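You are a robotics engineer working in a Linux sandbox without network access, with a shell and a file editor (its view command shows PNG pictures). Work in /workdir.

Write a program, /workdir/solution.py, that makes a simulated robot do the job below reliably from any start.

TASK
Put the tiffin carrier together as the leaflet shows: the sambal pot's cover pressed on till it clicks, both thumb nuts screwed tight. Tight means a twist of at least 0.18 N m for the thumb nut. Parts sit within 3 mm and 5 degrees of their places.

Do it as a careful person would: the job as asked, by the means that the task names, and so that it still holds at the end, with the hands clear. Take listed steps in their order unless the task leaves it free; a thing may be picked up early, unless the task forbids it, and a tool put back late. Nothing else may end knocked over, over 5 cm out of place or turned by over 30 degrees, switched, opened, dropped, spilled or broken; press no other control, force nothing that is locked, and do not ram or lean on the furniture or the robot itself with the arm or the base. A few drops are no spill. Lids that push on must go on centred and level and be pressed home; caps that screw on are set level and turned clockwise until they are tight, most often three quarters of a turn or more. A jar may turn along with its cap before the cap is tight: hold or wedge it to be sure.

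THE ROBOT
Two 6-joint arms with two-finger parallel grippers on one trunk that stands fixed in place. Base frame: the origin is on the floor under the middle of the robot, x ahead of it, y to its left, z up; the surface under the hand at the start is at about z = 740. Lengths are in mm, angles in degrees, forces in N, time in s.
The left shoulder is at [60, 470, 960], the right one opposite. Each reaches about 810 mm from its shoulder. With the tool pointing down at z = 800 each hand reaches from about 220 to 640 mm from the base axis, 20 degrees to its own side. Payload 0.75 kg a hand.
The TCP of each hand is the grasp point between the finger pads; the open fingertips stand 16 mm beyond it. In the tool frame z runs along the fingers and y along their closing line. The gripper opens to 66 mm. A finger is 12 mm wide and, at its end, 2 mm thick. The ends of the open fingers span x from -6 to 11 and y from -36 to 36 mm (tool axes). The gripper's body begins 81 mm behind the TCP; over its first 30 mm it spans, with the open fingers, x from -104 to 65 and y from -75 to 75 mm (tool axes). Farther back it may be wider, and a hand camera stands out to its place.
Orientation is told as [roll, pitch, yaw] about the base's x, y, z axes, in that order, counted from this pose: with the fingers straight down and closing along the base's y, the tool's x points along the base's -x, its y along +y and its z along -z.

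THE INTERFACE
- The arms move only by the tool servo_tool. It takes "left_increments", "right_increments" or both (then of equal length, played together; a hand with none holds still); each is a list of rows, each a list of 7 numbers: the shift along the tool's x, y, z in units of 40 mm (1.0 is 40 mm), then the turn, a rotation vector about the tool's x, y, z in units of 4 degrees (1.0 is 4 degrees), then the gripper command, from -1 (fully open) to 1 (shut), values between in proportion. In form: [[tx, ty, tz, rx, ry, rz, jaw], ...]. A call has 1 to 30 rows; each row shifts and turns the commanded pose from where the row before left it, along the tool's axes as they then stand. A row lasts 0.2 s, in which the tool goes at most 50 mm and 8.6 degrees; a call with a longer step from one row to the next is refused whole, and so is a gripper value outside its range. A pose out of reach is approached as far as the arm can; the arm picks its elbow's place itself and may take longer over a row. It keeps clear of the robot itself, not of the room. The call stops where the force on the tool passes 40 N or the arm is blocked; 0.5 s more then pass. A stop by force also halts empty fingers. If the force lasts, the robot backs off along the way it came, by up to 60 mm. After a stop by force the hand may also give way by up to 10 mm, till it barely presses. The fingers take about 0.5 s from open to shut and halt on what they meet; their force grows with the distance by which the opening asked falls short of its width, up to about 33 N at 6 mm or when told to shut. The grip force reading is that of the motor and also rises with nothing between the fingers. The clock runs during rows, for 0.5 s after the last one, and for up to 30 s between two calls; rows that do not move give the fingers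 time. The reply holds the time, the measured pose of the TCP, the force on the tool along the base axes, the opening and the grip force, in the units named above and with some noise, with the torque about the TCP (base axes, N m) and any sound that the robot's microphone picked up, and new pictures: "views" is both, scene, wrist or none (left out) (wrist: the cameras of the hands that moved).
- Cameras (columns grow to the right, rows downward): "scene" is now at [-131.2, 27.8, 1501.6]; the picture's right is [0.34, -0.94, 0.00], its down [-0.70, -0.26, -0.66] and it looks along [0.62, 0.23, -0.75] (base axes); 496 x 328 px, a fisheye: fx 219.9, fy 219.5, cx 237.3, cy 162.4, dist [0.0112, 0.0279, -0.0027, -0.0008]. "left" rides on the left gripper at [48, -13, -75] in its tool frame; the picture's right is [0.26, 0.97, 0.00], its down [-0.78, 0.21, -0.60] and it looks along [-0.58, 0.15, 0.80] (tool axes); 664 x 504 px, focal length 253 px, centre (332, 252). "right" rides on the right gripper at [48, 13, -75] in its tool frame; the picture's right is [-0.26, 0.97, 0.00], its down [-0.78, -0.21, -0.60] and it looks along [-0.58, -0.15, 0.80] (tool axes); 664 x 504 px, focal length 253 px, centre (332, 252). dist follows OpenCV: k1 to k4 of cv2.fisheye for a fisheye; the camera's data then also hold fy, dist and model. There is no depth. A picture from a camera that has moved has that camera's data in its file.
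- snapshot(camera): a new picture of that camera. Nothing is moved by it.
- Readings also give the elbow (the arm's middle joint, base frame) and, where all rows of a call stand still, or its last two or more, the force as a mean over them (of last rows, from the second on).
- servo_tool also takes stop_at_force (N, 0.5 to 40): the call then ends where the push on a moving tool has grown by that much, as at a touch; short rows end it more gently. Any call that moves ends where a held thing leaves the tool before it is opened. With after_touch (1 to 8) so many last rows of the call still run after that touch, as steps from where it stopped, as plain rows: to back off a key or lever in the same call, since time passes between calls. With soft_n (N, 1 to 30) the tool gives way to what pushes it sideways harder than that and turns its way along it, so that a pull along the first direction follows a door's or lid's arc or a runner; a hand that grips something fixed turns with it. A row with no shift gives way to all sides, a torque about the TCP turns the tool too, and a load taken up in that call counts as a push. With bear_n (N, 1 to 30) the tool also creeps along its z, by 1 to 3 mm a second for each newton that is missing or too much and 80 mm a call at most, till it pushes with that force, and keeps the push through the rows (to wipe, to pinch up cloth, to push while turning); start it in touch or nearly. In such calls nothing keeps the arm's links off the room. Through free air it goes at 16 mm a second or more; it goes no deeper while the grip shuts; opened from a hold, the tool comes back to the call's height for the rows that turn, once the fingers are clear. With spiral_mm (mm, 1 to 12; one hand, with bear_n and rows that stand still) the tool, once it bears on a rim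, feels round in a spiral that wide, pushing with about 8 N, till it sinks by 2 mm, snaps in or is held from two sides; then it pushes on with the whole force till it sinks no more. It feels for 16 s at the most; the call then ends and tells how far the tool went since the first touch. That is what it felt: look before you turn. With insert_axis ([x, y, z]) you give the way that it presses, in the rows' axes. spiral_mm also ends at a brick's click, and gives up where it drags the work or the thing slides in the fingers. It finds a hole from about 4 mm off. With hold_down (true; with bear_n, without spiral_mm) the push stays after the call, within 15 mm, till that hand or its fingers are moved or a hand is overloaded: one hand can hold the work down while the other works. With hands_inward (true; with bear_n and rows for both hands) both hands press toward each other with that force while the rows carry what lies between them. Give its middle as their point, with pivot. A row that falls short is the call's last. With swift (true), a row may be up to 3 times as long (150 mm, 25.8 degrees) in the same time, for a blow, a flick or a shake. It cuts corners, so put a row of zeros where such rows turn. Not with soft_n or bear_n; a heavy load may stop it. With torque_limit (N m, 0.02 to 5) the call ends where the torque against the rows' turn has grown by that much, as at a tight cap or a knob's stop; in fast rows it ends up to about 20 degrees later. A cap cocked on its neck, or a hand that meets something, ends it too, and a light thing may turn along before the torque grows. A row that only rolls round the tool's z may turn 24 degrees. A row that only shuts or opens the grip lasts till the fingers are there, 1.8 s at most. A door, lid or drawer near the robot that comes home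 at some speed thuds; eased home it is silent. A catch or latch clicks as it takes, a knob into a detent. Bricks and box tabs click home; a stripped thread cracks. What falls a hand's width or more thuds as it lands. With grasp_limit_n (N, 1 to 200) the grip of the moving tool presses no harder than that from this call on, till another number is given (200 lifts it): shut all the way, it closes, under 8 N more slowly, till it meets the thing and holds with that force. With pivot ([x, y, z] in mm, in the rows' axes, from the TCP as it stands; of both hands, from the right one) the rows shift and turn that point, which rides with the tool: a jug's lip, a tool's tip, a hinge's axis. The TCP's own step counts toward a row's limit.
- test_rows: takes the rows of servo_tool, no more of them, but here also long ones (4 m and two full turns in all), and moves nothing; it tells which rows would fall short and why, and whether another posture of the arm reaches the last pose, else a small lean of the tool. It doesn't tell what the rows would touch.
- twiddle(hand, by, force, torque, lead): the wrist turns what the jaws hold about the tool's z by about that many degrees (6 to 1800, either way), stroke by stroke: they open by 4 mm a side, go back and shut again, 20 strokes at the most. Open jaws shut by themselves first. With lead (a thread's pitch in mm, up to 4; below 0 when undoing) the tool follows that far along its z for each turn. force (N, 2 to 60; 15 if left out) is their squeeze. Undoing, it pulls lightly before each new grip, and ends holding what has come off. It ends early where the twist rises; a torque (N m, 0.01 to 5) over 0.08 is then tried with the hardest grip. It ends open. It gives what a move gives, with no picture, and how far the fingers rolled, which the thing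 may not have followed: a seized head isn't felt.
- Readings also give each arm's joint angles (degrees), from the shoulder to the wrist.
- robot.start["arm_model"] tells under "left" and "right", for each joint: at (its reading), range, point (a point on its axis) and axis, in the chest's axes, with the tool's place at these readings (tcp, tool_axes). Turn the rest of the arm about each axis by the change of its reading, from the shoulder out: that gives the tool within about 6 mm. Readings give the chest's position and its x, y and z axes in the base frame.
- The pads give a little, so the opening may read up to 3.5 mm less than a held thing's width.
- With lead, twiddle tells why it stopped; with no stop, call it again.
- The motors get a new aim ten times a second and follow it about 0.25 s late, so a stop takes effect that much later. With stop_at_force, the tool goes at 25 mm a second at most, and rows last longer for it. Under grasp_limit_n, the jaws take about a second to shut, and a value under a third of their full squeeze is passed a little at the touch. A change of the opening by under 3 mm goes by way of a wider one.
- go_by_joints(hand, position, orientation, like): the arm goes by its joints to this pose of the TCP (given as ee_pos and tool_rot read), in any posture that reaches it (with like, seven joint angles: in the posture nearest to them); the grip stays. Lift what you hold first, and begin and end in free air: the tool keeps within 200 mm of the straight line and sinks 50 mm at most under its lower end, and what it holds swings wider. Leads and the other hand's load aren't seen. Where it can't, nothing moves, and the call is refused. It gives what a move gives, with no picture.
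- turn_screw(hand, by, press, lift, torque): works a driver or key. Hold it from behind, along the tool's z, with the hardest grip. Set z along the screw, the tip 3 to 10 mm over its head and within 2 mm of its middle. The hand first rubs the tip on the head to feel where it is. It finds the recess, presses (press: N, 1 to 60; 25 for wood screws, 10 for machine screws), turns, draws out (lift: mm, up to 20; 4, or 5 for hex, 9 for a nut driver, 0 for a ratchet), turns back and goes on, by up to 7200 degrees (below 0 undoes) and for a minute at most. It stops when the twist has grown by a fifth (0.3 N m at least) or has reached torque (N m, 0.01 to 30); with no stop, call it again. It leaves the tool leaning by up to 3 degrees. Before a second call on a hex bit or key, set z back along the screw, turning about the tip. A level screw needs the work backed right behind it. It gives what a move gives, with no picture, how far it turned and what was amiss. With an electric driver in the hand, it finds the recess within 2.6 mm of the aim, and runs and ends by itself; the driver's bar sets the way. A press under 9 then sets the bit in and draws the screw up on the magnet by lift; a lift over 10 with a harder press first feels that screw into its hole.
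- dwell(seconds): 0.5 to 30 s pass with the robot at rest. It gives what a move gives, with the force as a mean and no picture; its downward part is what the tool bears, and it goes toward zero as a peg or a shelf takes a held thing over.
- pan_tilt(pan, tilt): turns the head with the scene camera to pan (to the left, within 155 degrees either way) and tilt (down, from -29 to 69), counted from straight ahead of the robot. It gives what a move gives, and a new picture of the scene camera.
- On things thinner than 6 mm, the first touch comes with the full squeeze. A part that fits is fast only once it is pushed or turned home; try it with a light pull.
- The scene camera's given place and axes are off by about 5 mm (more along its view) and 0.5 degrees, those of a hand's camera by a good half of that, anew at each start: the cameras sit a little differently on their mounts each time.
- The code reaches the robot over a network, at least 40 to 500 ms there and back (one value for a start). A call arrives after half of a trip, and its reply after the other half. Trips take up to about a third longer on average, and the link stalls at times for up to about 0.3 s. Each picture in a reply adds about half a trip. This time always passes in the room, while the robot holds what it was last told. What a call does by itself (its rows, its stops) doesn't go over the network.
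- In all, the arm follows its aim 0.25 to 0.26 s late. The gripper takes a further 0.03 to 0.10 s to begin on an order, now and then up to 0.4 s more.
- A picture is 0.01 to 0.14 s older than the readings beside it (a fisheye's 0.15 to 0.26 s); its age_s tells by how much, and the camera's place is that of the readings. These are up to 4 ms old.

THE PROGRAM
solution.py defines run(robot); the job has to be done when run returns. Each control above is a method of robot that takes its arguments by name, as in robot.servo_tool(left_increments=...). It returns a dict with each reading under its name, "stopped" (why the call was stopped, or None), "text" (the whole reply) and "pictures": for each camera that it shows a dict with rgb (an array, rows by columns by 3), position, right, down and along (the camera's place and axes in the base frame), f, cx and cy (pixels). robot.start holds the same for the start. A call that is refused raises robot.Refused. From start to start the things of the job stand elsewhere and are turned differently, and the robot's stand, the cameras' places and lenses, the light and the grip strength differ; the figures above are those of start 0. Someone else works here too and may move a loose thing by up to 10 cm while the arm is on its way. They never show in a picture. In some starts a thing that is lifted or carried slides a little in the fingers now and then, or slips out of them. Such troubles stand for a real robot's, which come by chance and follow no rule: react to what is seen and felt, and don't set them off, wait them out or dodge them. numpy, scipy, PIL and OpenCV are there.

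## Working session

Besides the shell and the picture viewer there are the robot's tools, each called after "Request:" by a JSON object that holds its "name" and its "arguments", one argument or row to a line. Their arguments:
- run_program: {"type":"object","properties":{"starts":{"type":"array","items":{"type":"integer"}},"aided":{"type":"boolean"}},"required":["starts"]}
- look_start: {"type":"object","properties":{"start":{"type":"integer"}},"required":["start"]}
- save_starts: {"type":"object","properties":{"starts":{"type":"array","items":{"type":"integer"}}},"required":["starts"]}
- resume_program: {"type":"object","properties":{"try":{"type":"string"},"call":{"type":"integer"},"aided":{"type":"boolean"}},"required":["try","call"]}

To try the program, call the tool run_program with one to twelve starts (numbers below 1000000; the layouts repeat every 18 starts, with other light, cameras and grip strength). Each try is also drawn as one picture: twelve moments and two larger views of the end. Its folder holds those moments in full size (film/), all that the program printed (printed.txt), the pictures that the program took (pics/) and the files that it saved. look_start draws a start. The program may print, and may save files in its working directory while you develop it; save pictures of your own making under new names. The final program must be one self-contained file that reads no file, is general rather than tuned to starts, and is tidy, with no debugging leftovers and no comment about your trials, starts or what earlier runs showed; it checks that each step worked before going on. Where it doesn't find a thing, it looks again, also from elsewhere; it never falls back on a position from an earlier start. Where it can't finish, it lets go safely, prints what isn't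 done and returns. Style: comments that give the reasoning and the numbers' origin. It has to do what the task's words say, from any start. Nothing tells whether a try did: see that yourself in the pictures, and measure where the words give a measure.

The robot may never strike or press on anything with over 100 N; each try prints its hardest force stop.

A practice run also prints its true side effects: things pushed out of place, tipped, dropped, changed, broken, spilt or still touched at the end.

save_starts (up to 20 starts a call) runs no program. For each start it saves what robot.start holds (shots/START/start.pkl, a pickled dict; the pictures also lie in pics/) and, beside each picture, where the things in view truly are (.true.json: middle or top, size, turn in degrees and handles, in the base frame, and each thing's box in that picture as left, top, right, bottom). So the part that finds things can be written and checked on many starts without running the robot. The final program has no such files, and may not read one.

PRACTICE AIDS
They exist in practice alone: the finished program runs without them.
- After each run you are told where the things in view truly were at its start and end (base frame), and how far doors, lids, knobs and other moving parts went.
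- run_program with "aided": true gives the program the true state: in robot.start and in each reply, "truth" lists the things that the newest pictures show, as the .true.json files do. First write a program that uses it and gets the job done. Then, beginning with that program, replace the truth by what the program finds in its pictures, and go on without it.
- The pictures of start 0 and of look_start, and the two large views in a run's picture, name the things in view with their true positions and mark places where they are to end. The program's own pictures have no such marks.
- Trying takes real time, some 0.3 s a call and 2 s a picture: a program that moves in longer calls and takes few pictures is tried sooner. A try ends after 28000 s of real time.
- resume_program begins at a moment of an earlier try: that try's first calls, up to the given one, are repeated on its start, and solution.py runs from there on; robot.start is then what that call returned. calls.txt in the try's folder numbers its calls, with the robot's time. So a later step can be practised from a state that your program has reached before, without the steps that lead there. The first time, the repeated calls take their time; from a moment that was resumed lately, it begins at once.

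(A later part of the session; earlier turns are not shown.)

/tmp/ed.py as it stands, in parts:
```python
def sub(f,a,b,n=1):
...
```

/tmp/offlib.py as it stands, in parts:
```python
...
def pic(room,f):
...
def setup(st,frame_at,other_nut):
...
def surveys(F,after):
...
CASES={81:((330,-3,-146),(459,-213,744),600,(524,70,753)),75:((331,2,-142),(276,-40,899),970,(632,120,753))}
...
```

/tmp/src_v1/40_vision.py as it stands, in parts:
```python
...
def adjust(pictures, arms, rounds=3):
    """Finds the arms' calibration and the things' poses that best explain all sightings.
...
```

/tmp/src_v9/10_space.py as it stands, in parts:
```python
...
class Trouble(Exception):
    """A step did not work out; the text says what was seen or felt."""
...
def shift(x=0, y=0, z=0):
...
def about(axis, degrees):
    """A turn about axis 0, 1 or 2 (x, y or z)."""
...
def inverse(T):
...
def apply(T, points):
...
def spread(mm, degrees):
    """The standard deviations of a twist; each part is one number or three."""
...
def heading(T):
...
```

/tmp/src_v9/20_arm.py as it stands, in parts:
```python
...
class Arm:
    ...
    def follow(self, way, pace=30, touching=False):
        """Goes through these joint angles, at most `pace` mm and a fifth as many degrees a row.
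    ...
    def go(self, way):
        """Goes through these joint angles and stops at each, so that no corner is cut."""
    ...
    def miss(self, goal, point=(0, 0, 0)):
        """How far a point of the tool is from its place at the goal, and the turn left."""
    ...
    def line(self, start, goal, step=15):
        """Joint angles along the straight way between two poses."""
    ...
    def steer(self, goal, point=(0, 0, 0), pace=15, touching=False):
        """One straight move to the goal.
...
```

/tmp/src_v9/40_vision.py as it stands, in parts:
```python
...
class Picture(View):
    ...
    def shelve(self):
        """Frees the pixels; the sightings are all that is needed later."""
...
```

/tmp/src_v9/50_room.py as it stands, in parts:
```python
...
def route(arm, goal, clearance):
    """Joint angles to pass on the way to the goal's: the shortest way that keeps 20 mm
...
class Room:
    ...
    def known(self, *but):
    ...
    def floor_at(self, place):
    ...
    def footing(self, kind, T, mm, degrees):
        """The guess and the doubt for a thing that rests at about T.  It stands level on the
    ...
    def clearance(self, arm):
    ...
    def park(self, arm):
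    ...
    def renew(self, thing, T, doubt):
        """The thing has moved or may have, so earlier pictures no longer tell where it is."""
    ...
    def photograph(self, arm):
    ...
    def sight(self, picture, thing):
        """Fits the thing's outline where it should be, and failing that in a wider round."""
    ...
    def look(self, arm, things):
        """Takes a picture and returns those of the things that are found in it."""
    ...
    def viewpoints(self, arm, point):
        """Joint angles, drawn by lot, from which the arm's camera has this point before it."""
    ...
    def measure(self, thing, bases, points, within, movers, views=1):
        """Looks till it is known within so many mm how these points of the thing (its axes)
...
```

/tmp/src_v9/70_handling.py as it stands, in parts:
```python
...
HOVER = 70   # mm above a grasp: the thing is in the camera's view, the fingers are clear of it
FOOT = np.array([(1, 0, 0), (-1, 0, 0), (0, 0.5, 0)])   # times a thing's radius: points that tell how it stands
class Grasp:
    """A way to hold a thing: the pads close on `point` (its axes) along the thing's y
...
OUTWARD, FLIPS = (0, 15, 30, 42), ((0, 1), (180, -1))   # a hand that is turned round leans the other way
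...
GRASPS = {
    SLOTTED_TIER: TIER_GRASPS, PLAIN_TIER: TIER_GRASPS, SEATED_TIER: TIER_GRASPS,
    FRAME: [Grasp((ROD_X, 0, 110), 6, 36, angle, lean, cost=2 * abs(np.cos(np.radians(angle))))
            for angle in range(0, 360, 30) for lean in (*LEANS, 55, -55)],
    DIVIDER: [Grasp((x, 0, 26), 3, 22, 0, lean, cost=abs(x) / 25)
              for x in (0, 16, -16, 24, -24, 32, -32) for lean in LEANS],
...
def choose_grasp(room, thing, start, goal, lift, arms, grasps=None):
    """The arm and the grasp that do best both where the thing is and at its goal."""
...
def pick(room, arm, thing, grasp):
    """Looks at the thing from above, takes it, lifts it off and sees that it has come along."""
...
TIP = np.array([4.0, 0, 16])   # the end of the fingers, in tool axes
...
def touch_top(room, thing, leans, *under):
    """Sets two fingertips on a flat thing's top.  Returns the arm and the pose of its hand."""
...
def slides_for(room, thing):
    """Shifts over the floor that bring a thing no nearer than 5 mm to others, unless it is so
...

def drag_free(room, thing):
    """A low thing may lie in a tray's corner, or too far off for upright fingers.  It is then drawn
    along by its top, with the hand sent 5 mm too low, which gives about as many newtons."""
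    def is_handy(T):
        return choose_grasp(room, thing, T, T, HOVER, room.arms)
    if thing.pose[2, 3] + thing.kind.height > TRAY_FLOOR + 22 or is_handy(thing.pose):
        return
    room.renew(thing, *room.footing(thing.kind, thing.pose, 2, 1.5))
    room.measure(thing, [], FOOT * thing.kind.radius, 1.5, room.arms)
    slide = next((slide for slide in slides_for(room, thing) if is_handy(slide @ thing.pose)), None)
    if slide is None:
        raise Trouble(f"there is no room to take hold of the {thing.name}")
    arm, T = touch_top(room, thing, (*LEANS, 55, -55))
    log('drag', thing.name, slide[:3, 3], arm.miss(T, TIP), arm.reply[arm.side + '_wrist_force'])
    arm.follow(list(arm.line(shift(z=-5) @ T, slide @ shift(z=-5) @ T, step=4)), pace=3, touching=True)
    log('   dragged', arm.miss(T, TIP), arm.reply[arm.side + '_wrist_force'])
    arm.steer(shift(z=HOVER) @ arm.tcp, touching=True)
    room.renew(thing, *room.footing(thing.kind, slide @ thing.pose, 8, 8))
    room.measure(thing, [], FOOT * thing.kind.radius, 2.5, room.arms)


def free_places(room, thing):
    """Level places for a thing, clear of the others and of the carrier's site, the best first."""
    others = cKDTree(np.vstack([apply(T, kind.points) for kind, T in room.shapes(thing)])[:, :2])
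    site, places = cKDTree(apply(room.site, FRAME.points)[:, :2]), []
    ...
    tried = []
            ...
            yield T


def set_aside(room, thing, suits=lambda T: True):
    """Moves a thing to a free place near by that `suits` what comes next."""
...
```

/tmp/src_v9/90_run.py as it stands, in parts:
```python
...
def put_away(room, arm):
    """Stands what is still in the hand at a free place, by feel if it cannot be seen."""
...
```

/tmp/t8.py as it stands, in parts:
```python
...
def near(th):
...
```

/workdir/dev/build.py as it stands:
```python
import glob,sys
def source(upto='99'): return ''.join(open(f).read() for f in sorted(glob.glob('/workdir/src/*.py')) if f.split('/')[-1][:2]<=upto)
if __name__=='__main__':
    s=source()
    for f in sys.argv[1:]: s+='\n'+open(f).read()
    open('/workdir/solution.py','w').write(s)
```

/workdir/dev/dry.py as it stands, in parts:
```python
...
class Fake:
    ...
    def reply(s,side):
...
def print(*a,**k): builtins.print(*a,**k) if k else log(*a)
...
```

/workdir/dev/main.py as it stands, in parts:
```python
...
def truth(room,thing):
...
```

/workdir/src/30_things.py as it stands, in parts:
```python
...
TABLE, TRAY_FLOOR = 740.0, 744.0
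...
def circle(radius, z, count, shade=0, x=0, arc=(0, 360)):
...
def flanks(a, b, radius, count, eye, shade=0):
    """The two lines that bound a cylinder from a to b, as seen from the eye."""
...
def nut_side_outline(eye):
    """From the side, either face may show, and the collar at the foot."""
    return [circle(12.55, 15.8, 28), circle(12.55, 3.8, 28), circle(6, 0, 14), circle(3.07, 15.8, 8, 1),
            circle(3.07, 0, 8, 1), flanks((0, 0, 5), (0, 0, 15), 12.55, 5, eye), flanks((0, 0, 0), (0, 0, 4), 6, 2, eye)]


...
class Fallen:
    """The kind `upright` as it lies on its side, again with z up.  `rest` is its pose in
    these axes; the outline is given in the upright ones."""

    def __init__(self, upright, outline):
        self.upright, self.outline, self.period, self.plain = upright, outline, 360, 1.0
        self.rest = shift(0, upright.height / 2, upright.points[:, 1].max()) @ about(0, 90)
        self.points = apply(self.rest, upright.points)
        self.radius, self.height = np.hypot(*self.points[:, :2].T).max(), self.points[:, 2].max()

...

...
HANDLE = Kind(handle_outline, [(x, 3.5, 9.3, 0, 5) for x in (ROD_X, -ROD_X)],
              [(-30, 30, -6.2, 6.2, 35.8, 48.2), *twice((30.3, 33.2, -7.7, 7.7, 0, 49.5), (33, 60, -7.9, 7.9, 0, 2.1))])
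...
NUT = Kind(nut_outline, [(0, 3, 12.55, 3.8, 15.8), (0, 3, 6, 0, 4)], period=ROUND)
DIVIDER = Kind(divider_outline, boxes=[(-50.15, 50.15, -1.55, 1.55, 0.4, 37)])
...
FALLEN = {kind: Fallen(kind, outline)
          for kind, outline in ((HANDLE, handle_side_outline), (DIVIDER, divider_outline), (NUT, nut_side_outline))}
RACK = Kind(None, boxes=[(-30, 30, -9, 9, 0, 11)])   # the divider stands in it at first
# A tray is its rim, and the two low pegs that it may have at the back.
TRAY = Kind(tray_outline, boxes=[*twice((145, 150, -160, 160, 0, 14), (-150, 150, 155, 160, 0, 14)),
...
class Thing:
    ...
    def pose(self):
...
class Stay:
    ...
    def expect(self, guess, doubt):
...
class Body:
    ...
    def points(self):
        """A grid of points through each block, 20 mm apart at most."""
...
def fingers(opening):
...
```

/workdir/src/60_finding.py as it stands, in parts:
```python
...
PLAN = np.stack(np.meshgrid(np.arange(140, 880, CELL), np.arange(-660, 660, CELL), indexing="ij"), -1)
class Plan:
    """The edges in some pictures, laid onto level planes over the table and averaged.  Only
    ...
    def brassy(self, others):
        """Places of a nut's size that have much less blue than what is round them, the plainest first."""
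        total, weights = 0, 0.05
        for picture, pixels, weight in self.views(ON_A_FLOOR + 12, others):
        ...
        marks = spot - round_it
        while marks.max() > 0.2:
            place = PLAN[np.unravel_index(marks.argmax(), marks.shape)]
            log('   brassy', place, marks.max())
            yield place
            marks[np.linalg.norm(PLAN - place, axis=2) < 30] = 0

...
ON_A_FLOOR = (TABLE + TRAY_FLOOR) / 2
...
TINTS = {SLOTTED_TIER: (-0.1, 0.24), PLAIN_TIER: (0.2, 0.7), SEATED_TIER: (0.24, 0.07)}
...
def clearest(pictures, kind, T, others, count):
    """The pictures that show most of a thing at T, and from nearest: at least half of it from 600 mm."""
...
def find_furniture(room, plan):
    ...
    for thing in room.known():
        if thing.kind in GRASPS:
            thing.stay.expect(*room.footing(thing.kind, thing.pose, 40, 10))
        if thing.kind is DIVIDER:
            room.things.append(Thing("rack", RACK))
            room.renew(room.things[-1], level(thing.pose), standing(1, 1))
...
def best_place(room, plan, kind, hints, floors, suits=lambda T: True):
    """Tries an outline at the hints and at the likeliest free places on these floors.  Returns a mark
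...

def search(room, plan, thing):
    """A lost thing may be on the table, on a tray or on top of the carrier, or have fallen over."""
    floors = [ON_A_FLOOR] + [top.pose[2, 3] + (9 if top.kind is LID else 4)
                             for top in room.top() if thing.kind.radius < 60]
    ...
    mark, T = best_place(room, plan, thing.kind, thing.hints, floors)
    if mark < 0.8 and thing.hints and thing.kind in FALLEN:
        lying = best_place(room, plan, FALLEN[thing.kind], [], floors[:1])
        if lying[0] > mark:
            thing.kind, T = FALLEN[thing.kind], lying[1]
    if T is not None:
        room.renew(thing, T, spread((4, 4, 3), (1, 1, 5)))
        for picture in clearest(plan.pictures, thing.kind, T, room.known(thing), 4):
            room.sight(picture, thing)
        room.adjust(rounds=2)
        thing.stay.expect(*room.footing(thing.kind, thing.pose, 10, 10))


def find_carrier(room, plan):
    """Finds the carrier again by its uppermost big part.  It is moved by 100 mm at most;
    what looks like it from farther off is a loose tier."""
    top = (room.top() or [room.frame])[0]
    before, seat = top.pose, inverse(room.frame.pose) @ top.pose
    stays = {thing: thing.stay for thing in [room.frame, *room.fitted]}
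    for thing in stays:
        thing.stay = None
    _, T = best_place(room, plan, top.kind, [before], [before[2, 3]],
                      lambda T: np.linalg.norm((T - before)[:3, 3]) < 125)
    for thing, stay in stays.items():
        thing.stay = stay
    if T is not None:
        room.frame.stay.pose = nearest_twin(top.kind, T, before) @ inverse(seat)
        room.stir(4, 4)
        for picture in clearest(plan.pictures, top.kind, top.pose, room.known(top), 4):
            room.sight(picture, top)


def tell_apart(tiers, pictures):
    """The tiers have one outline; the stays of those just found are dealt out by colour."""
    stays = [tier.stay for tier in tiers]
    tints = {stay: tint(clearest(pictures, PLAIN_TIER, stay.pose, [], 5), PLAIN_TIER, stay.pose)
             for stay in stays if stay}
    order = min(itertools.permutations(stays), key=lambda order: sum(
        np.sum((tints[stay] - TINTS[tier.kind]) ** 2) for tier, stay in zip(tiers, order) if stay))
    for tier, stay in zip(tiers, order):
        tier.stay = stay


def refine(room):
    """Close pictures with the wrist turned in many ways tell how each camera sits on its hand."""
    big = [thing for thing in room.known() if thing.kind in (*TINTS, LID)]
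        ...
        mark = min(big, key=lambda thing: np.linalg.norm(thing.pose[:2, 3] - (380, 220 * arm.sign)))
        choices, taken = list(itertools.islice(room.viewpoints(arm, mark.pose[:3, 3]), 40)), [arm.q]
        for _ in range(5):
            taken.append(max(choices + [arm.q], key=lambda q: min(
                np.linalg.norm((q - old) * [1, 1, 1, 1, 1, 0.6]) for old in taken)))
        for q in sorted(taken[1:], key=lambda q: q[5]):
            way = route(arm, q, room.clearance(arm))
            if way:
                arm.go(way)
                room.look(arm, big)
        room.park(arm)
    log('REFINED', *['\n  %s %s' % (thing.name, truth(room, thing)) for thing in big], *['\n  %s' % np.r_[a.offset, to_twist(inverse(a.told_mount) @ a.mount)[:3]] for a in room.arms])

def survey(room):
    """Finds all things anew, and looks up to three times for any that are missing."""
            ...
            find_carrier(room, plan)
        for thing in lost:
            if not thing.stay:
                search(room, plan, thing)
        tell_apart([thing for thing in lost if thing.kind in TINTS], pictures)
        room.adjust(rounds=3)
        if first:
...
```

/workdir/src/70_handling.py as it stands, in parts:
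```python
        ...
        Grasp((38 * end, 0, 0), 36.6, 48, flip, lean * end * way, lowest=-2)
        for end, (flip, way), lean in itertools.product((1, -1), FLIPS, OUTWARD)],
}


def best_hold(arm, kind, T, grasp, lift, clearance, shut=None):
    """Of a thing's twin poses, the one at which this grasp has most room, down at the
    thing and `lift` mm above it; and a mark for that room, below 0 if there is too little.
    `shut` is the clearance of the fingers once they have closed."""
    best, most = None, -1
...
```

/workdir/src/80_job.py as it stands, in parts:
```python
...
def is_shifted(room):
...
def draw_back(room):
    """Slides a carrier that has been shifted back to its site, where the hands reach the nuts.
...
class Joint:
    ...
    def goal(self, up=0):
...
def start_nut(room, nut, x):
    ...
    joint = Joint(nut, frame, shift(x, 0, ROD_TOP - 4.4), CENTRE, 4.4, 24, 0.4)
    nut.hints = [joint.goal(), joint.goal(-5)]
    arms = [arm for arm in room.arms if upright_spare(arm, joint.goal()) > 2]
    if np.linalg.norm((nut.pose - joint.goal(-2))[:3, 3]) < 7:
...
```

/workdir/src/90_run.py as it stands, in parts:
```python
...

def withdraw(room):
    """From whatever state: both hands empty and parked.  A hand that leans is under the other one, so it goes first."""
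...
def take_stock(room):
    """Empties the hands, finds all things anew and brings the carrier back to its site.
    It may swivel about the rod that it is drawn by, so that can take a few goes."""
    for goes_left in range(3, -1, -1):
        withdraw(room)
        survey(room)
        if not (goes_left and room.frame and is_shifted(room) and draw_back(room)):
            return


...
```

```bash
cd /workdir && cat /tmp/drylib.py /tmp/t12.py /tmp/ed.py; cat dev/main.py dev/aid.py; sed -n 1,140p dev/dry.py
```

```text
import sys
ARGS=sys.argv[1:]; sys.argv=['','dev/main.py']
exec(open('/workdir/dev/dry.py').read().split('for st in map')[0])
import warnings; warnings.simplefilter('ignore')
say=builtins.print
def fresh(n,stage=0):
    """a room at layout n with the first `stage` parts fitted"""
    global st,LOG
    st=n; LOG=open(f'/tmp/dry_{n}.txt','w'); R=Spy(Fake(pickle.load(open(f'/workdir/shots/{n}/start.pkl','rb'))))
    room=Room(R,[]); withdraw(room); survey(room); th=lambda k:named(room,k)[0]
    room.things.append(Thing('rack',RACK)); room.renew(room.things[-1],level(th('divider').pose),standing(1,1))
    frame=th('frame'); room.site,in_way,_=choose_site(room,frame)
    room.renew(frame,room.site,standing(1,1)); room.frame=frame
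    for t in in_way:
        room.renew(t,next(free_places(room,t)),standing(1,1))
    for k,seat in [('green tiffin tier',shift(z=4)),('divider',shift(z=8.3)@about(2,90)),('yellow tiffin tier',shift(z=50)),('pink tiffin tier',shift(z=96)),('sambal pot',shift(z=101.5)),('cover',shift(z=124)),('lid',shift(z=141.5)),('handle',shift(z=153.5))][:stage]:
        t=th(k); t.seat=seat; room.fitted.append(t)
    room.stir(); return room
exec(open('/tmp/drylib.py').read())
for n in map(int,ARGS[0].split(',')):
    out=[]; rng=np.random.default_rng(n)
    for key,stage in (('handle',7),('handle',7),('divider',1),('divider',1)):
        room=fresh(n,stage); t=named(room,key)[0]; T0=t.pose.copy(); t.kind=FALLEN[t.kind]
        others=cKDTree(np.vstack([apply(T,k.points) for k,T in room.shapes(t)]))
        for k in range(300):
            T=T0@about(2,180*rng.integers(2)+rng.uniform(-25,25))@shift(rng.uniform(-8,8),-rng.uniform(25,35+k/5)); T[2,3]=room.floor_at(T[:3,3])
            P=apply(T,t.kind.points)
            if others.query(P)[0].min()>5 and len({room.floor_at(p) for p in P[::7]})==1: break
        room.renew(t,T,standing(1,1))
        j=on_rods(t,room.frame,153.5,0) if key=='handle' else Joint(t,room.fitted[0],shift(z=4.3)@about(2,90),[(50,0,0),(-50,0,0)],31,55,.6)
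        t0=time.time()
        try: arm,goal=fetch(room,t,j.goal(),j.shown+20,room.arms); j.turn_like(goal); carry(room,arm,j.goal(j.shown+15)); r='ok'
        except Trouble as e: r=str(e)[:36]
        out.append('%s%s:%s %.0fs'%(key[0],T[:2,3].round().astype(int).tolist(),r,time.time()-t0))
    say(n,*out,sep=' | ',flush=True)
def sub(f,a,b,n=1):
    p='/workdir/src/'+f; s=open(p).read(); assert s.count(a)==n,(f,a[:60],s.count(a)); open(p,'w').write(s.replace(a,b))
import traceback
_run=run; _Room=Room; _attempt=attempt
def print(*a,**k):
    import builtins
    if k or not os.path.exists('log.txt'): builtins.print(*a,**k)
    else: log('PRINT',*a); builtins.print(*[str(x)[:110] for x in a])
def truth(room,thing):
    T=[t for t in room.robot.truth.values() if t['name']==thing.name or t['name'].endswith(' '+thing.name)]; c=apply(thing.pose,(0,0,thing.kind.height/2))
    if not T: return '| est %s yaw %.1f tilt %.1f'%(c.round(1),heading(thing.pose),tilt(thing.pose))
    t=min(T,key=lambda t:np.linalg.norm(c-t['centre']))
    return 'true %s yaw %s tilt %s | est %s yaw %.1f tilt %.1f'%(t['centre'],t['yaw'],t['tilt'],c.round(1),heading(thing.pose),tilt(thing.pose))
def attempt(room,task,needs,action):
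    r=_attempt(room,task,needs,action); log('CALL',room.robot.n,'cpu %.0f'%time.process_time(),__import__('resource').getrusage(0).ru_maxrss//1024,'MB'); return r
def run(robot): _run(Spy(robot))
# ---- development only: truth-based start ----
import pickle,time,os
np.set_printoptions(precision=2, suppress=True, linewidth=170)
LOG=open('log.txt','w'); TEXT=open('text.txt','w')
def log(*a): print(*a,file=LOG,flush=True)
KINDS={'tiffin frame':FRAME,'green tiffin tier':SLOTTED_TIER,'yellow tiffin tier':PLAIN_TIER,'pink tiffin tier':SEATED_TIER,'tier divider':DIVIDER,'sambal pot':POT,'sambal pot cover':COVER,'tiffin lid':LID,'tiffin handle':HANDLE,'thumb nut':NUT,'black tier tray':TRAY,'black lid tray':TRAY,'tiffin leaflet':LEAFLET}
def truepose(t):
    n=t['name']; y=t['yaw']+(90 if n in('tier divider','black tier tray','black lid tray','tiffin leaflet') else 0)
    T=shift(*t['centre'][:2],t['centre'][2]-t['size'][2]/2 if t['tilt'] else t['foot_top_z'][0])@about(2,y)
    return T@shift(-96.5) if n=='tiffin leaflet' else T
class Spy:
    def __init__(s,robot): s.robot=robot; s.start=robot.start; s.truth={}; s.note(robot.start); s.n=0
    def note(s,r):
        for t in r.get('truth') or []:
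            if t['name']=='thumb nut':
                for k in [k for k,o in s.truth.items() if k[0]=='thumb nut' and np.linalg.norm(np.subtract(o['centre'],t['centre']))<22]: del s.truth[k]
            s.truth[(t['name'],tuple(t['centre']) if t['name']=='thumb nut' else 0)]=t
        s.last=r
    def __getattr__(s,name):
        f=getattr(s.robot,name)
        if name=='Refused': return f
        def g(**k):
            r=f(**k); s.note(r); s.n+=1; print(s.n,name,r['text'].replace('\n',' | '),file=TEXT,flush=True)
            odd=[l for l in r['text'].split('\n') if l and not l.startswith(('left_','right_','chest','head','t:','left joints','right joints'))]
            if odd and name!='snapshot': log('TEXT',s.n,odd)
            return r

        return g
SURVEY_DEV=[(330,300,1010,0,0,0),(430,300,1010,0,5,0),(420,430,1000,-90,-5,0),(440,280,1000,-90,12,0),(400,150,1010,-50,12,0),(330,110,1010,0,0,-15),(480,130,1020,0,15,-15)]
def truth_start(robot):
    room=Room(Spy(robot))
    for a in room.arms: a.anchor()
    for a in room.arms: room.park(a)
    for a in room.arms:
        for x,y,z,yaw,tl,roll in SURVEY_DEV:
            q=a.reach(shift(x,y*a.sign,z)@about(2,yaw*a.sign)@about(1,-tl)@about(0,roll*a.sign)@DOWN)
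            a.follow([q]); room.photograph(a)
        room.park(a)
    for t in room.robot.truth.values():
        th=Thing(t['name'],KINDS[t['name']]); th.stay=Stay(truepose(t),spread(.5,(1.5,1.5,.5) if t['tilt'] else (.3,.3,.5))); room.things.append(th)
    P=room.pictures; room.pictures=[]
    for p in P:
        room.pictures.append(p)
        for th in room.things:
            if th.kind in (SLOTTED_TIER,PLAIN_TIER,SEATED_TIER,LID) and np.linalg.norm(th.pose[:3,3]-p.camera[:3,3])<480 and p.edges_of(th.kind,th.pose,[])[1]>.6: room.sight(p,th)
        p.shelve()
    for k in range(4): room.adjust()
    S=[s for p in room.pictures for s in p.sightings]
    log(len(S),'match %.2f misfit %.1f'%(np.median([s.match for s in S]),np.median([s.misfit for s in S])),*[np.r_[a.offset,to_twist(inverse(a.told_mount)@a.mount)[:3]] for a in room.arms])
    return room
def named(room,key): return [t for t in room.things if t.name.endswith(key)]
import sys,types
def _mod():
    m=types.ModuleType(__name__); m.__dict__.update(globals()); sys.modules[__name__]=m
def _kinds(): return {k:v for k,v in globals().items() if isinstance(v,Kind)}
def resume(run,name,robot):
    room=load(f'/workdir/runs/{run}/{name}.pkl',robot); n=[l for l in open(f'/workdir/runs/{run}/log.txt') if l.startswith('SAVED '+name)][-1]; room.robot.n=int(n.split()[3]); return room
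def save(room,name):
    _mod(); K={id(v):k for k,v in _kinds().items()}; big={id(p.rgb) for p in room.pictures}
    class P(pickle.Pickler):
        def persistent_id(s,o):
            if isinstance(o,Spy): return 'robot'
            if isinstance(o,Adjustment) or id(o) in big or (isinstance(o,dict) and 'rgb' in o and 'position' in o): return 'none'
            return K.get(id(o))
    P(open(name+'.pkl','wb')).dump((room,room.robot.truth)); log('SAVED',name,'call',room.robot.n)
def load(path,robot):
    K=_kinds(); spy=Spy(robot)
    class U(pickle.Unpickler):
        def persistent_load(s,k): return spy if k=='robot' else K.get(k)
        def find_class(s,m,n): return globals()[n] if m==__name__ or m=='<run_path>' else super().find_class(m,n)
    room,tr=U(open(path,'rb')).load(); spy.truth=tr; return room
KEPT=[]
def keep(room,picture,doubts,found):
    im=(255*(picture.rgb/255.)**.7).astype(np.uint8); im=cv2.resize(im,None,fx=1.5,fy=1.5,interpolation=cv2.INTER_CUBIC)
    for th in doubts:
        if not th.stay: continue
        e,_=picture.edges_of(th.kind,th.stay.pose,room.known(th))
        for x in (picture.project(apply(inverse(picture.camera)@th.stay.pose,e[:,:3]))+.5)*1.5-.5: cv2.circle(im,tuple(int(v) for v in np.round(x*16)),12,(0,255,255) if th in found else (255,0,255),-1,cv2.LINE_AA,4)
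    cv2.imwrite('look%03d.jpg'%room.pictures.index(picture),im[::-1,::-1,::-1],[1,88])
REC=open('sights.pkl','wb')
def record(room,p,thing,doubt):
    pickle.dump(dict(n=room.pictures.index(p),side=p.arm.side,reading=p.reading,slip=p.slip,widths=[a.width for a in room.arms],screen=p.screens[0][1],cal=[(a.offset,a.mount) for a in room.arms],name=thing.name,held=bool(thing.holder),T=thing.stay.pose,doubt=doubt,others=[(o.name,o.pose) for o in room.known(thing)]),REC); REC.flush()
def truth(room,thing):
    T=[t for t in room.robot.truth.values() if t['name']==thing.name]; c=apply(thing.pose,(0,0,thing.kind.height/2)); t=min(T,key=lambda t:np.linalg.norm(c-t['centre']))
    return 'true %s yaw %s tilt %s | est %s yaw %.1f tilt %.1f'%(t['centre'],t['yaw'],t['tilt'],c.round(1),heading(thing.pose),tilt(thing.pose))
_play=Arm.play; STIFF=open('stiff.txt','w')
def _p(self,*a,**k):
    _play(self,*a,**k); r=self.reply; T=self.tcp_at(self.reading); F=np.array(r[self.side+'_wrist_force']); M=np.array(r[self.side+'_ft_torque'])+np.cross(T[:3,3]/1000,F)
    J=np.degrees(jacobian(self.shoulder,self.reading)); print(self.sign,*np.round(np.r_[self.reading,self.command-self.reading,J[:3].T@F/1000+J[3:].T@M],3),file=STIFF,flush=True)
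Arm.play=_p
"""dry.py probe layouts : kinematic dry run, perfect arm, synthetic sightings"""
import sys,os,pickle,time; sys.path.insert(0,'/workdir/dev')
os.environ['OPENBLAS_NUM_THREADS']='1'
import build
os.makedirs('/tmp/dry%d'%os.getpid(),exist_ok=True); os.chdir('/tmp/dry%d'%os.getpid())
exec(build.source()+open('/workdir/dev/aid.py').read()+''.join(open('/workdir/'+f).read() for f in sys.argv[1].split('+')))
LAY=pickle.load(open('/tmp/layouts.pkl','rb'))
class Fake:
    class Refused(Exception): pass
    def __init__(s,start):
        s.start=start; s.r={k:v for k,v in start.items() if k!='pictures'}; s.r.update(stopped=None,text='',truth=[]); s.T={}; s.rows=0; s.calls=0
        for side in('left','right'): s.T[side]=pose(Rotation.from_euler('xyz',start[side+'_tool_rot'],degrees=True).as_matrix(),start[side+'_ee_pos'])@DOWN
        s.mount={k:inverse(s.T[k])@camera_pose(start['pictures'][k]) for k in s.T}; s.read=dict(s.T)
    def reply(s,side):
        sh=np.array([60.,470*(1 if side=='left' else -1),960]); q=joints_for(sh,s.T[side])
        if q is not None: s.read[side]=joint_frames(sh,q-SAG)[-1]
        T=s.read[side]; s.r[side+'_ee_pos']=T[:3,3].tolist(); s.r[side+'_tool_rot']=Rotation.from_matrix((T@DOWN)[:3,:3]).as_euler('xyz',degrees=True).tolist(); s.calls+=1
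        return dict(s.r)
    def servo_tool(s,**k):
        side='left' if 'left_increments' in k else 'right'
        for r in k[side+'_increments']:
            assert np.linalg.norm(r[:3])<=1.25 and (np.linalg.norm(r[3:6])<=2.15 or (np.abs(r[:5]).max()<1e-6 and abs(r[5])<=6)),r
            s.T[side]=s.T[side]@from_twist(np.array(r[:6])*spread(40,4)); s.rows+=1
        s.r[side+'_grip_width']=max((1-r[6])*33,WIDTH[0] if r[6]>.99 else 0)
        return s.reply(side)
    def go_by_joints(s,hand,position,orientation,like=None):
        s.T[hand]=pose(Rotation.from_euler('xyz',orientation,degrees=True).as_matrix(),position)@DOWN; return s.reply(hand)
    def twiddle(s,hand,**k): return dict(s.reply(hand),stopped='twist')
    def snapshot(s,camera):
        if camera=='scene': return dict(text='')
        C=s.read[camera]@s.mount[camera]; return dict(text='',pictures={camera:dict(rgb=np.zeros((4,4,3),np.uint8),position=C[:3,3],right=C[:3,0],down=C[:3,1],along=C[:3,2])})
DEAD_BAND*=0; WIDTH=[0]
_seize,_draw=seize,draw_back
def seize(arm,thing,grasp): WIDTH[0]=grasp.width; return _seize(arm,thing,grasp)
def draw_back(room): WIDTH[0]=5; r=_draw(room); AT[0]=room.frame.pose.copy(); return r
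AT=[None]; FELL=[]
if 'drop' in globals():
    _drop=drop
    def drop(room,thing,*a): _drop(room,thing,*a); FELL.append(thing)
def best_sighting(picture,kind,guess,doubt,others,rng):
    s=Sighting.__new__(Sighting); t=Thing('',kind); t.stay=Stay(guess,spread(1,1)); s.weights=picture.foresee(t,others); s.target=np.zeros(6); s.pose=guess; s.seen=inverse(picture.camera)@guess
    s.match=s.merit=s.share=float(s.weights.any()); s.misfit=s.stay=None; return s
keep=record=save=lambda *a:None
truth=lambda *a:''
FRONT=[268,215,272,218,220,222,220,272,225,230,228,230,230,230,230,230,230,230]
def survey(room):
    if room.front and 'drop' not in globals(): raise SystemExit
    if room.front:
        if room.failures>1: raise SystemExit
        if AT[0] is not None: room.frame.stay.pose=AT[0]; room.stir()
        while FELL:
            t=FELL.pop(); t.kind=FALLEN[t.kind]; t.stay.pose=shift(0,20*(t.kind.upright is DIVIDER))@t.pose; room.renew(t,t.pose,spread(1,1))
        return
    room.front=FRONT[st]
    for t in LAY[st]:
        th=next((th for th in room.things if th.name==t['name'] and not th.stay),None)
        if not th: th=Thing(t['name'],KINDS[t['name']]); room.things.append(th)
        th.stay=Stay(truepose(t),spread(.5,.5))
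has_snapped=lambda room:True
Arm.twist=property(lambda a:.1+.3*(a.opening==0))
CALIBRATION_DOUBT=CALIBRATION_DOUBT/15
def go(R):
    try: run(R)
    except SystemExit: pass
import builtins
def print(*a,**k): builtins.print(*a,**k) if k else log(*a)
for st in map(int,sys.argv[2].split(',')):
    if 'drop' in globals(): FORCE=FRAMES[st]; STEP[0]=0; AT[0]=None; FELL.clear()
    LOG=open(f'/tmp/dry_{st}.txt','w'); t=time.time(); R=Fake(pickle.load(open(f'/workdir/shots/{st}/start.pkl','rb'))); go(R); L=open(f'/tmp/dry_{st}.txt').read().split('\n')
    builtins.print(st,'%.0fs'%(time.time()-t),R.calls,'calls',[l for l in L if l.startswith(('site','aside'))],[l.strip()[:110] for l in L if 'Error' in l or l.startswith(('Trouble','Not done','The tif'))],flush=True)
```

```bash
cd /workdir && cp -r src /tmp/src_pre10 && cat > /tmp/e1.py <<'EOF'
exec(open('/tmp/ed.py').read())
sub('30_things.py','''    return [circle(12.55, 15.8, 28), circle(12.55, 3.8, 28), circle(6, 0, 14), circle(3.07, 15.8, 8, 1),
            circle(3.07, 0, 8, 1), flanks((0, 0, 5), (0, 0, 15), 12.55, 5, eye), flanks((0, 0, 0), (0, 0, 4), 6, 2, eye)]''',
'''    return [circle(12.55, 15.8, 28), circle(12.55, 3.8, 28), flanks((0, 0, 5), (0, 0, 15), 12.55, 5, eye),
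            circle(6, 0, 14), flanks((0, 0, 0), (0, 0, 4), 6, 2, eye), circle(3.07, 15.8, 8, 1), circle(3.07, 0, 8, 1)]''')
sub('30_things.py','''    """The kind `upright` as it lies on its side, again with z up.  `rest` is its pose in
    these axes; the outline is given in the upright ones."""

    def __init__(self, upright, outline):
        self.upright, self.outline, self.period, self.plain = upright, outline, 360, 1.0
        self.rest = shift(0, upright.height / 2, upright.points[:, 1].max()) @ about(0, 90)
''','''    """The kind `upright` as it lies on its side, with its top toward -y, or else on its top; again
    with z up.  `rest` is its pose in these axes; the outline is given in the upright ones."""

    def __init__(self, upright, outline, on_top=False):
        self.upright, self.outline, self.plain = upright, outline, 1.0
        if on_top:
            self.rest, self.period = shift(z=upright.height) @ about(0, 180), upright.period
        else:
            self.rest, self.period = shift(0, upright.height / 2, upright.points[:, 1].max()) @ about(0, 90), 360
''')
sub('30_things.py','''(NUT, nut_side_outline))}
''','''(NUT, nut_side_outline))}
UPTURNED_NUT = Fallen(NUT, nut_side_outline, on_top=True)
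''')
sub('60_finding.py','''        """Places of a nut's size that have much less blue than what is round them, the plainest first."""''',
'''        """Places of a nut's size that have much less blue than what is round them, the plainest first.
        By this measure a nut has over 0.5 from afar, and the rest of the table under 0.35."""''')
sub('60_finding.py','''        while marks.max() > 0.2:
            place = PLAN[np.unravel_index(marks.argmax(), marks.shape)]
            log('   brassy', place, marks.max())
            yield place
''','''        while marks.max() > 0.3:
            place = PLAN[np.unravel_index(marks.argmax(), marks.shape)]
            log('   brassy', place, marks.max())
            if all(cdist([place], apply(other.pose, other.kind.points)[:, :2]).min() > 8
                   for other in others if other.kind in GRASPS):
                yield place
''')
sub('60_finding.py','''def search(room, plan, thing):
    """A lost thing may be on the table, on a tray or on top of the carrier, or have fallen over."""
''','''def locate(room, pictures, thing, T):
    """Takes a thing to be at about T, and tells its place more closely from these pictures."""
    room.renew(thing, T, spread((4, 4, 3), (1, 1, 5)))
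    for picture in clearest(pictures, thing.kind, T, room.known(thing), 4):
        room.sight(picture, thing)
    room.adjust(rounds=2)
    thing.stay.expect(*room.footing(thing.kind, thing.pose, 10, 10))


def search(room, plan, thing):
    """A lost thing may be on the table, on a tray or on top of the carrier, or have fallen over.
    Returns whether it is plainly where it was thought to be."""
''')
sub('60_finding.py','''    if mark < 0.8 and thing.hints and thing.kind in FALLEN:
''','''    if mark < 0.8 and thing.hints and thing.kind in (HANDLE, DIVIDER):
''')
sub('60_finding.py','''    if T is not None:
        room.renew(thing, T, spread((4, 4, 3), (1, 1, 5)))
        for picture in clearest(plan.pictures, thing.kind, T, room.known(thing), 4):
            room.sight(picture, thing)
        room.adjust(rounds=2)
        thing.stay.expect(*room.footing(thing.kind, thing.pose, 10, 10))
''','''    if T is not None:
        locate(room, plan.pictures, thing, T)
    return mark > 0.8 and any(T is hint for hint in thing.hints)


def tour(room, arm, point, count):
    """Takes the arm to so many views of a point, as unlike as may be, and yields at each."""
    choices, taken = list(itertools.islice(room.viewpoints(arm, point), 40)), [arm.q]
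    for _ in range(min(count, len(choices))):
        taken.append(max(choices, key=lambda q: min(np.linalg.norm((q - old) * [1, 1, 1, 1, 1, 0.6]) for old in taken)))
    for q in sorted(taken[1:], key=lambda q: q[5]):
        way = route(arm, q, room.clearance(arm))
        if way:
            arm.go(way)
            yield
    room.park(arm)


def how_nut_lies(room, pictures, place):
    """The best mark, kind and pose for a nut at about this place.  In doubt it is taken to stand upright."""
    plan = Plan(pictures, 2.5)
    place = next((spot for spot in plan.brassy(room.known()) if np.linalg.norm(spot - place) < 15), place)
    T, finds = shift(*place, room.floor_at(place)), []
    for kind, angle in [(NUT, 0), (UPTURNED_NUT, 0), *itertools.product([FALLEN[NUT]], range(0, 360, 10))]:
        mark, found = best_place(room, plan, kind, [T @ about(2, angle)], [])
        if found is not None:
            finds.append((mark + 0.05 * (kind is NUT), kind, found))
    return max(finds, key=lambda find: find[0], default=None)


def inspect_nut(room, plan, nut):
    """A nut that has fallen may lie any way up.  From afar it is told by its colour; how it lies shows from near."""
    stay, others = nut.stay, room.known(nut)
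    for place in itertools.islice(plan.brassy(others), 3):
        arm = min(room.arms, key=lambda arm: np.linalg.norm(place - arm.shoulder[:2]))
        room.renew(nut, shift(*place, ON_A_FLOOR + 8), spread(9, 9))   # so that the hand keeps clear of it
        pictures = [room.photograph(arm) for _ in tour(room, arm, nut.pose[:3, 3], 4)]
        nut.stay = None
        found = pictures and how_nut_lies(room, pictures, place)
        if found:
            _, nut.kind, T = found
            locate(room, pictures, nut, T)
        log('INSPECT', place, found and (found[0], 'up' if found[1] is NUT else 'top' if found[1] is UPTURNED_NUT else 'side', truth(room, nut)))
        for picture in pictures:
            picture.shelve()
        if found:
            return
    nut.stay = stay
''')
sub('60_finding.py','''        choices, taken = list(itertools.islice(room.viewpoints(arm, mark.pose[:3, 3]), 40)), [arm.q]
        for _ in range(5):
            taken.append(max(choices + [arm.q], key=lambda q: min(
                np.linalg.norm((q - old) * [1, 1, 1, 1, 1, 0.6]) for old in taken)))
        for q in sorted(taken[1:], key=lambda q: q[5]):
            way = route(arm, q, room.clearance(arm))
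            if way:
                arm.go(way)
                room.look(arm, big)
        room.park(arm)
''','''        for _ in tour(room, arm, mark.pose[:3, 3], 5):
            room.look(arm, big)
''')
sub('60_finding.py','''        if thing.kind in GRASPS:
            thing.hints, thing.stay, thing.kind = [thing.pose, *thing.hints[-3:]], None, thing.kind.upright
''','''        if thing.kind in GRASPS:
            thing.hints = [thing.pose] * (thing.kind is thing.kind.upright) + thing.hints[-3:]
            thing.stay, thing.kind = None, thing.kind.upright
''')
sub('60_finding.py','''        for thing in lost:
            if not thing.stay:
                search(room, plan, thing)
        tell_apart([thing for thing in lost if thing.kind in TINTS], pictures)
''','''        doubtful = [thing for thing in lost if not thing.stay and not search(room, plan, thing)]
        tell_apart([thing for thing in lost if thing.kind in TINTS], pictures)
        for thing in doubtful:
            if thing.kind is NUT and not first:
                inspect_nut(room, plan, thing)
''')
sub('70_handling.py','''        for end, (flip, way), lean in itertools.product((1, -1), FLIPS, OUTWARD)],
''','''        for end, (flip, way), lean in itertools.product((1, -1), FLIPS, OUTWARD)],
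    # A fallen nut is taken across its round, as an upright one is; by its faces it can only be set aside.
    FALLEN[NUT]: [Grasp((0, -2, 13), 25, opening, angle, lean, lowest=2, pad=(2, 0, 9))
                  for angle in (90, 270) for lean in LEANS for opening in (46, 35)]
    + [Grasp((0, 0, 14), 15.8, 30, flip, lean, lowest=2) for flip in (0, 180) for lean in LEANS[:5]],
    UPTURNED_NUT: [Grasp((0, 0, 7), 25, opening, 0, lean, lowest=1, pad=(2, 0, 9))
                   for lean in LEANS for opening in (46, 35)],
''')
sub('80_job.py','''    nut.hints = [joint.goal(), joint.goal(-5)]
''','''    for other in room.things:
        if other.kind is NUT:   # should both be lost, they cannot be told apart
            other.hints = [joint.goal(), joint.goal(-5)]
''')
sub('90_run.py','''def withdraw(room):''','''def turn_up(room, nut):
    """Sets a fallen nut down a quarter turn nearer to upright: it is taken with the hand leaning one
    way, and let go with the hand leaning the other.  From its side it falls onto its collar by itself
    once it has been tipped by 25 degrees; from its top it has to be brought nearly all the way."""
    kind, slants = (NUT, (10, 25, 35, 50)) if nut.kind is FALLEN[NUT] else (FALLEN[NUT], (10, 20))

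    def likeness(first, second):
        """The cosine between the nut's axes in the hand, with a grasp of the present kind and one of the next."""
        return (inverse(first.tool) @ nut.kind.rest)[:3, 2] @ (inverse(second.tool) @ kind.rest)[:3, 2]
    alike = {grasp: max(GRASPS[kind], key=functools.partial(likeness, grasp)) for grasp in GRASPS[nut.kind]}

    def way_from(T):
        choices = ([grasp for grasp in alike if likeness(grasp, alike[grasp]) > np.cos(np.radians(slant))]
                   for slant in slants)
        return next(filter(None, (choose_grasp(room, nut, T, T, HOVER, room.arms, grasps) for grasps in choices)), None)
    if not way_from(nut.pose):
        return set_aside(room, nut, way_from)
    arm, grasp = way_from(nut.pose)
    pick(room, arm, nut, grasp)
    log('turn up', arm.side, np.degrees(np.arccos(likeness(grasp, alike[grasp]))), truth(room, nut))
    nut.kind, arm.grasp, arm.grip = kind, alike[grasp], inverse(alike[grasp].tool)
    put_away(room, arm)


def withdraw(room):''')
sub('90_run.py','''    """Empties the hands, finds all things anew and brings the carrier back to its site.
    It may swivel about the rod that it is drawn by, so that can take a few goes."""
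    for goes_left in range(3, -1, -1):
        withdraw(room)
        survey(room)
        if not (goes_left and room.frame and is_shifted(room) and draw_back(room)):
            return
''','''    """Empties the hands, finds all things anew, stands up fallen nuts and brings the carrier back
    to its site.  It may swivel about the rod that it is drawn by, so that can take a few goes."""
    for goes_left in range(4, -1, -1):
        withdraw(room)
        survey(room)
        fallen = [thing for thing in room.known() if thing.kind in (FALLEN[NUT], UPTURNED_NUT)]
        if fallen and not goes_left:
            raise Trouble(f"a {fallen[0].name} cannot be stood up")
        if fallen:
            turn_up(room, fallen[0])
        elif not (goes_left and room.frame and is_shifted(room) and draw_back(room)):
            return
''')
EOF
python3 /tmp/e1.py && grep -n "def let_go" -A10 src/20_arm.py; grep -n "room.site" src/*.py | grep -v 80_job; grep -n "def best_sighting" -A22 src/40_vision.py
```

```text
187:    def let_go(self):
188-        """Notes that the held thing is no longer in the hand, and returns it."""
189-        thing = self.held
190-        thing.stay = Stay(thing.pose, spread(1.5, 1.5))
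191-        self.held = thing.holder = None
192-        return thing
193-
194-    def set_opening(self, opening):
195-        self.opening = float(np.clip(opening, 0, OPEN))
196-        self.play([], rest=3)
197-
src/70_handling.py:315:    site, places = cKDTree(apply(room.site, FRAME.points)[:, :2]), []
218:def best_sighting(picture, kind, guess, doubt, others, rng):
219-    """Fits from the guess itself and from up to three hunts; a very good fit ends it early."""
220-    best = Sighting(picture, kind, guess, guess, doubt, others)
221-    for _ in range(3):
222-        if best.merit > 0.85 or best.share < 0.02:
223-            break
224-        found = Sighting(picture, kind, hunt(picture, kind, guess, doubt, others, rng), guess, doubt, others)
225-        again = np.abs(apply(found.pose, kind.points[::20]) - apply(best.pose, kind.points[::20])).max() < 1
226-        best = max(best, found, key=lambda sighting: sighting.merit)
227-        if again:
228-            break
229-    return best
230-
231-
232-# What is not known of an arm at the start: the task gives 2 to 6 degrees for the
233-# tool, made up by the joints' zeros, and some mm and 0.3 degrees for the camera.
234-CALIBRATION_DOUBT = np.r_[1.5, 1, 1, 3, 2, 3, spread((2.5, 2.5, 3.5), 0.3)]
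235-SLIP_DOUBT = spread(0.3, 0.1)
236-
237-
238-class Adjustment:
239-    """One round of least squares over each arm's joint offsets and camera mount, each
240-    picture's slip and each stay's pose.  It moves them all to what best explains the
```

```bash
cd /workdir && grep -h Trouble runs/026_start80/printed.txt; for s in 72 78 79 83; do echo $s; grep -h Trouble runs/026_start$s/printed.txt; done; cat > /tmp/o3.py <<'EOF'
exec(open('/tmp/offlib.py').read())
st=int(sys.argv[1]); fa,on,after,at=CASES[st]; room,th,F=setup(st,fa,on); S=surveys(F,after); VERB[0]=0
for fs in S[:9:3]:
    P=[pic(room,f) for f in fs]; plan=Plan(P,2.5); t=time.time(); C=list(itertools.islice(plan.brassy(room.known()),4)); print('spots',np.round(C).tolist(),'true',at)
    r=how_nut_lies(room,P,C[0]); print(r and (round(r[0],2),'up' if r[1] is NUT else 'top' if r[1] is UPTURNED_NUT else 'side',r[2][:3,3],heading(r[2])),'%.0fs'%(time.time()-t))
    n2=th['nut2']; T=n2.pose; n2.stay,s=None,n2.stay
    if T[2,3]<800:
        print(' upright nut: survey mark',best_place(room,plan,NUT,[T],[])[0],'as top',best_place(room,plan,UPTURNED_NUT,[T],[])[0]); r=how_nut_lies(room,P,T[:2,3]); print('  ',r and (round(r[0],2),'up' if r[1] is NUT else 'top' if r[1] is UPTURNED_NUT else 'side'))
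    n2.stay=s
EOF
(python3 /tmp/o3.py 81 > /tmp/o81.txt 2>&1 &  python3 /tmp/o3.py 75 > /tmp/o75.txt 2>&1; wait); cat /tmp/o81.txt /tmp/o75.txt
```

```text
Trouble with fitting the tier divider: there is no clear way back for the right arm
Trouble with fitting the tiffin lid: the tiffin lid has slipped out of the right hand
Trouble with fitting the tiffin lid: the tiffin lid has slipped out of the right hand
Trouble with starting the second nut: there is no place to move the thumb nut to
Trouble with starting the second nut: there is no place to move the thumb nut to
72
78
Trouble with starting the second nut: the thumb nut has slipped out of the left hand
Trouble with starting the second nut: the thumb nut has slipped out of the left hand
79
83
Trouble with setting up the frame: the sambal pot cover is not to be seen where it should be
Trouble with starting the second nut: the tiffin frame is not to be seen where it should be
spots [[525.0, 75.0]] true (524, 70, 753)
(np.float64(0.67), 'side', array([525.,  75., 740.]), np.float64(-69.99999999999999)) 9s
 upright nut: survey mark 0.7269002112065217 as top 0.56
   (np.float64(0.79), 'up')
spots [[525.0, 75.0]] true (524, 70, 753)
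(np.float64(0.6), 'side', array([525.,  75., 740.]), np.float64(110.0)) 9s
 upright nut: survey mark 0.7836426414479974 as top 0.56
   (np.float64(0.84), 'up')
spots [[525.0, 75.0]] true (524, 70, 753)
(np.float64(0.65), 'side', array([525.,  75., 740.]), np.float64(110.0)) 12s
 upright nut: survey mark 0.8191147465333689 as top 0.5650602999586186
   (np.float64(0.82), 'up')
spots [[628.0, 112.0]] true (632, 120, 753)
(np.float64(0.69), 'side', array([627.5, 112.5, 740. ]), np.float64(80.0)) 8s
spots [[628.0, 112.0]] true (632, 120, 753)
(np.float64(0.65), 'side', array([627.5, 112.5, 740. ]), np.float64(-100.0)) 7s
spots [[628.0, 112.0], [668.0, -58.0]] true (632, 120, 753)
(np.float64(0.69), 'side', array([627.5, 112.5, 740. ]), np.float64(-100.0)) 8s
```

```bash
cd /workdir && cat > /tmp/e2.py <<'EOF'
exec(open('/tmp/ed.py').read())
s=open('/workdir/src/70_handling.py').read()
a=s.index('def drag_free'); b=s.index('def free_places')
s=s[:a]+'''def drag_free(room, thing):
    """A low thing may lie in a tray's corner, or too far off for upright fingers.  It is then drawn along
    by its top, with the hand sent some mm too low, which gives about as many newtons; more if it stays."""
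    def is_handy(T):
        return choose_grasp(room, thing, T, T, HOVER, room.arms)
    for press in (5, 8, 11):
        if thing.pose[2, 3] + thing.kind.height > TRAY_FLOOR + 27 or is_handy(thing.pose):
            return
        room.renew(thing, *room.footing(thing.kind, thing.pose, 2, 1.5))
        room.measure(thing, [], FOOT * thing.kind.radius, 1.5, room.arms)
        slide = next((slide for slide in slides_for(room, thing) if is_handy(slide @ thing.pose)), None)
        if slide is None:
            raise Trouble(f"there is no room to take hold of the {thing.name}")
        arm, T = touch_top(room, thing, (*LEANS, 55, -55))
        log('drag', thing.name, slide[:3, 3], arm.miss(T, TIP), arm.reply[arm.side + '_wrist_force'])
        T = shift(z=-press) @ T
        arm.follow(list(arm.line(T, slide @ T, step=4)), pace=3, touching=True)
        log('   dragged', arm.miss(T, TIP), arm.reply[arm.side + '_wrist_force'])
        arm.steer(shift(z=HOVER) @ arm.tcp, touching=True)
        room.renew(thing, *room.footing(thing.kind, slide @ thing.pose, 8, 8))
        room.measure(thing, [], FOOT * thing.kind.radius, 2.5, room.arms)


'''+s[b:]
open('/workdir/src/70_handling.py','w').write(s)
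EOF
python3 /tmp/e2.py; ls runs | sed 's/_start.*//' | uniq -c | tail -8; grep -H "slipped" runs/02[2-6]_start*/printed.txt | cut -c6-150 | uniq -c
```

```text
      1 019
      1 020
     12 021
     12 022
     12 023
      2 024
     12 025
     12 026
      1 025_start12/printed.txt:Trouble with handle test: the tiffin handle has slipped out of the right hand
      1 025_start7/printed.txt:Trouble with fitting the tier divider: the tier divider has slipped out of the left hand
      1 025_start9/printed.txt:Trouble with setting up the frame: the thumb nut has slipped out of the right hand
      1 026_start73/printed.txt:Trouble with starting the second nut: the thumb nut has slipped out of the left hand
      1 026_start75/printed.txt:Trouble with fitting the tiffin lid: the tiffin lid has slipped out of the right hand
      2 026_start78/printed.txt:Trouble with starting the second nut: the thumb nut has slipped out of the left hand
      2 026_start80/printed.txt:Trouble with fitting the tiffin lid: the tiffin lid has slipped out of the right hand
      1 026_start81/printed.txt:Trouble with starting the first nut: the thumb nut has slipped out of the left hand
```

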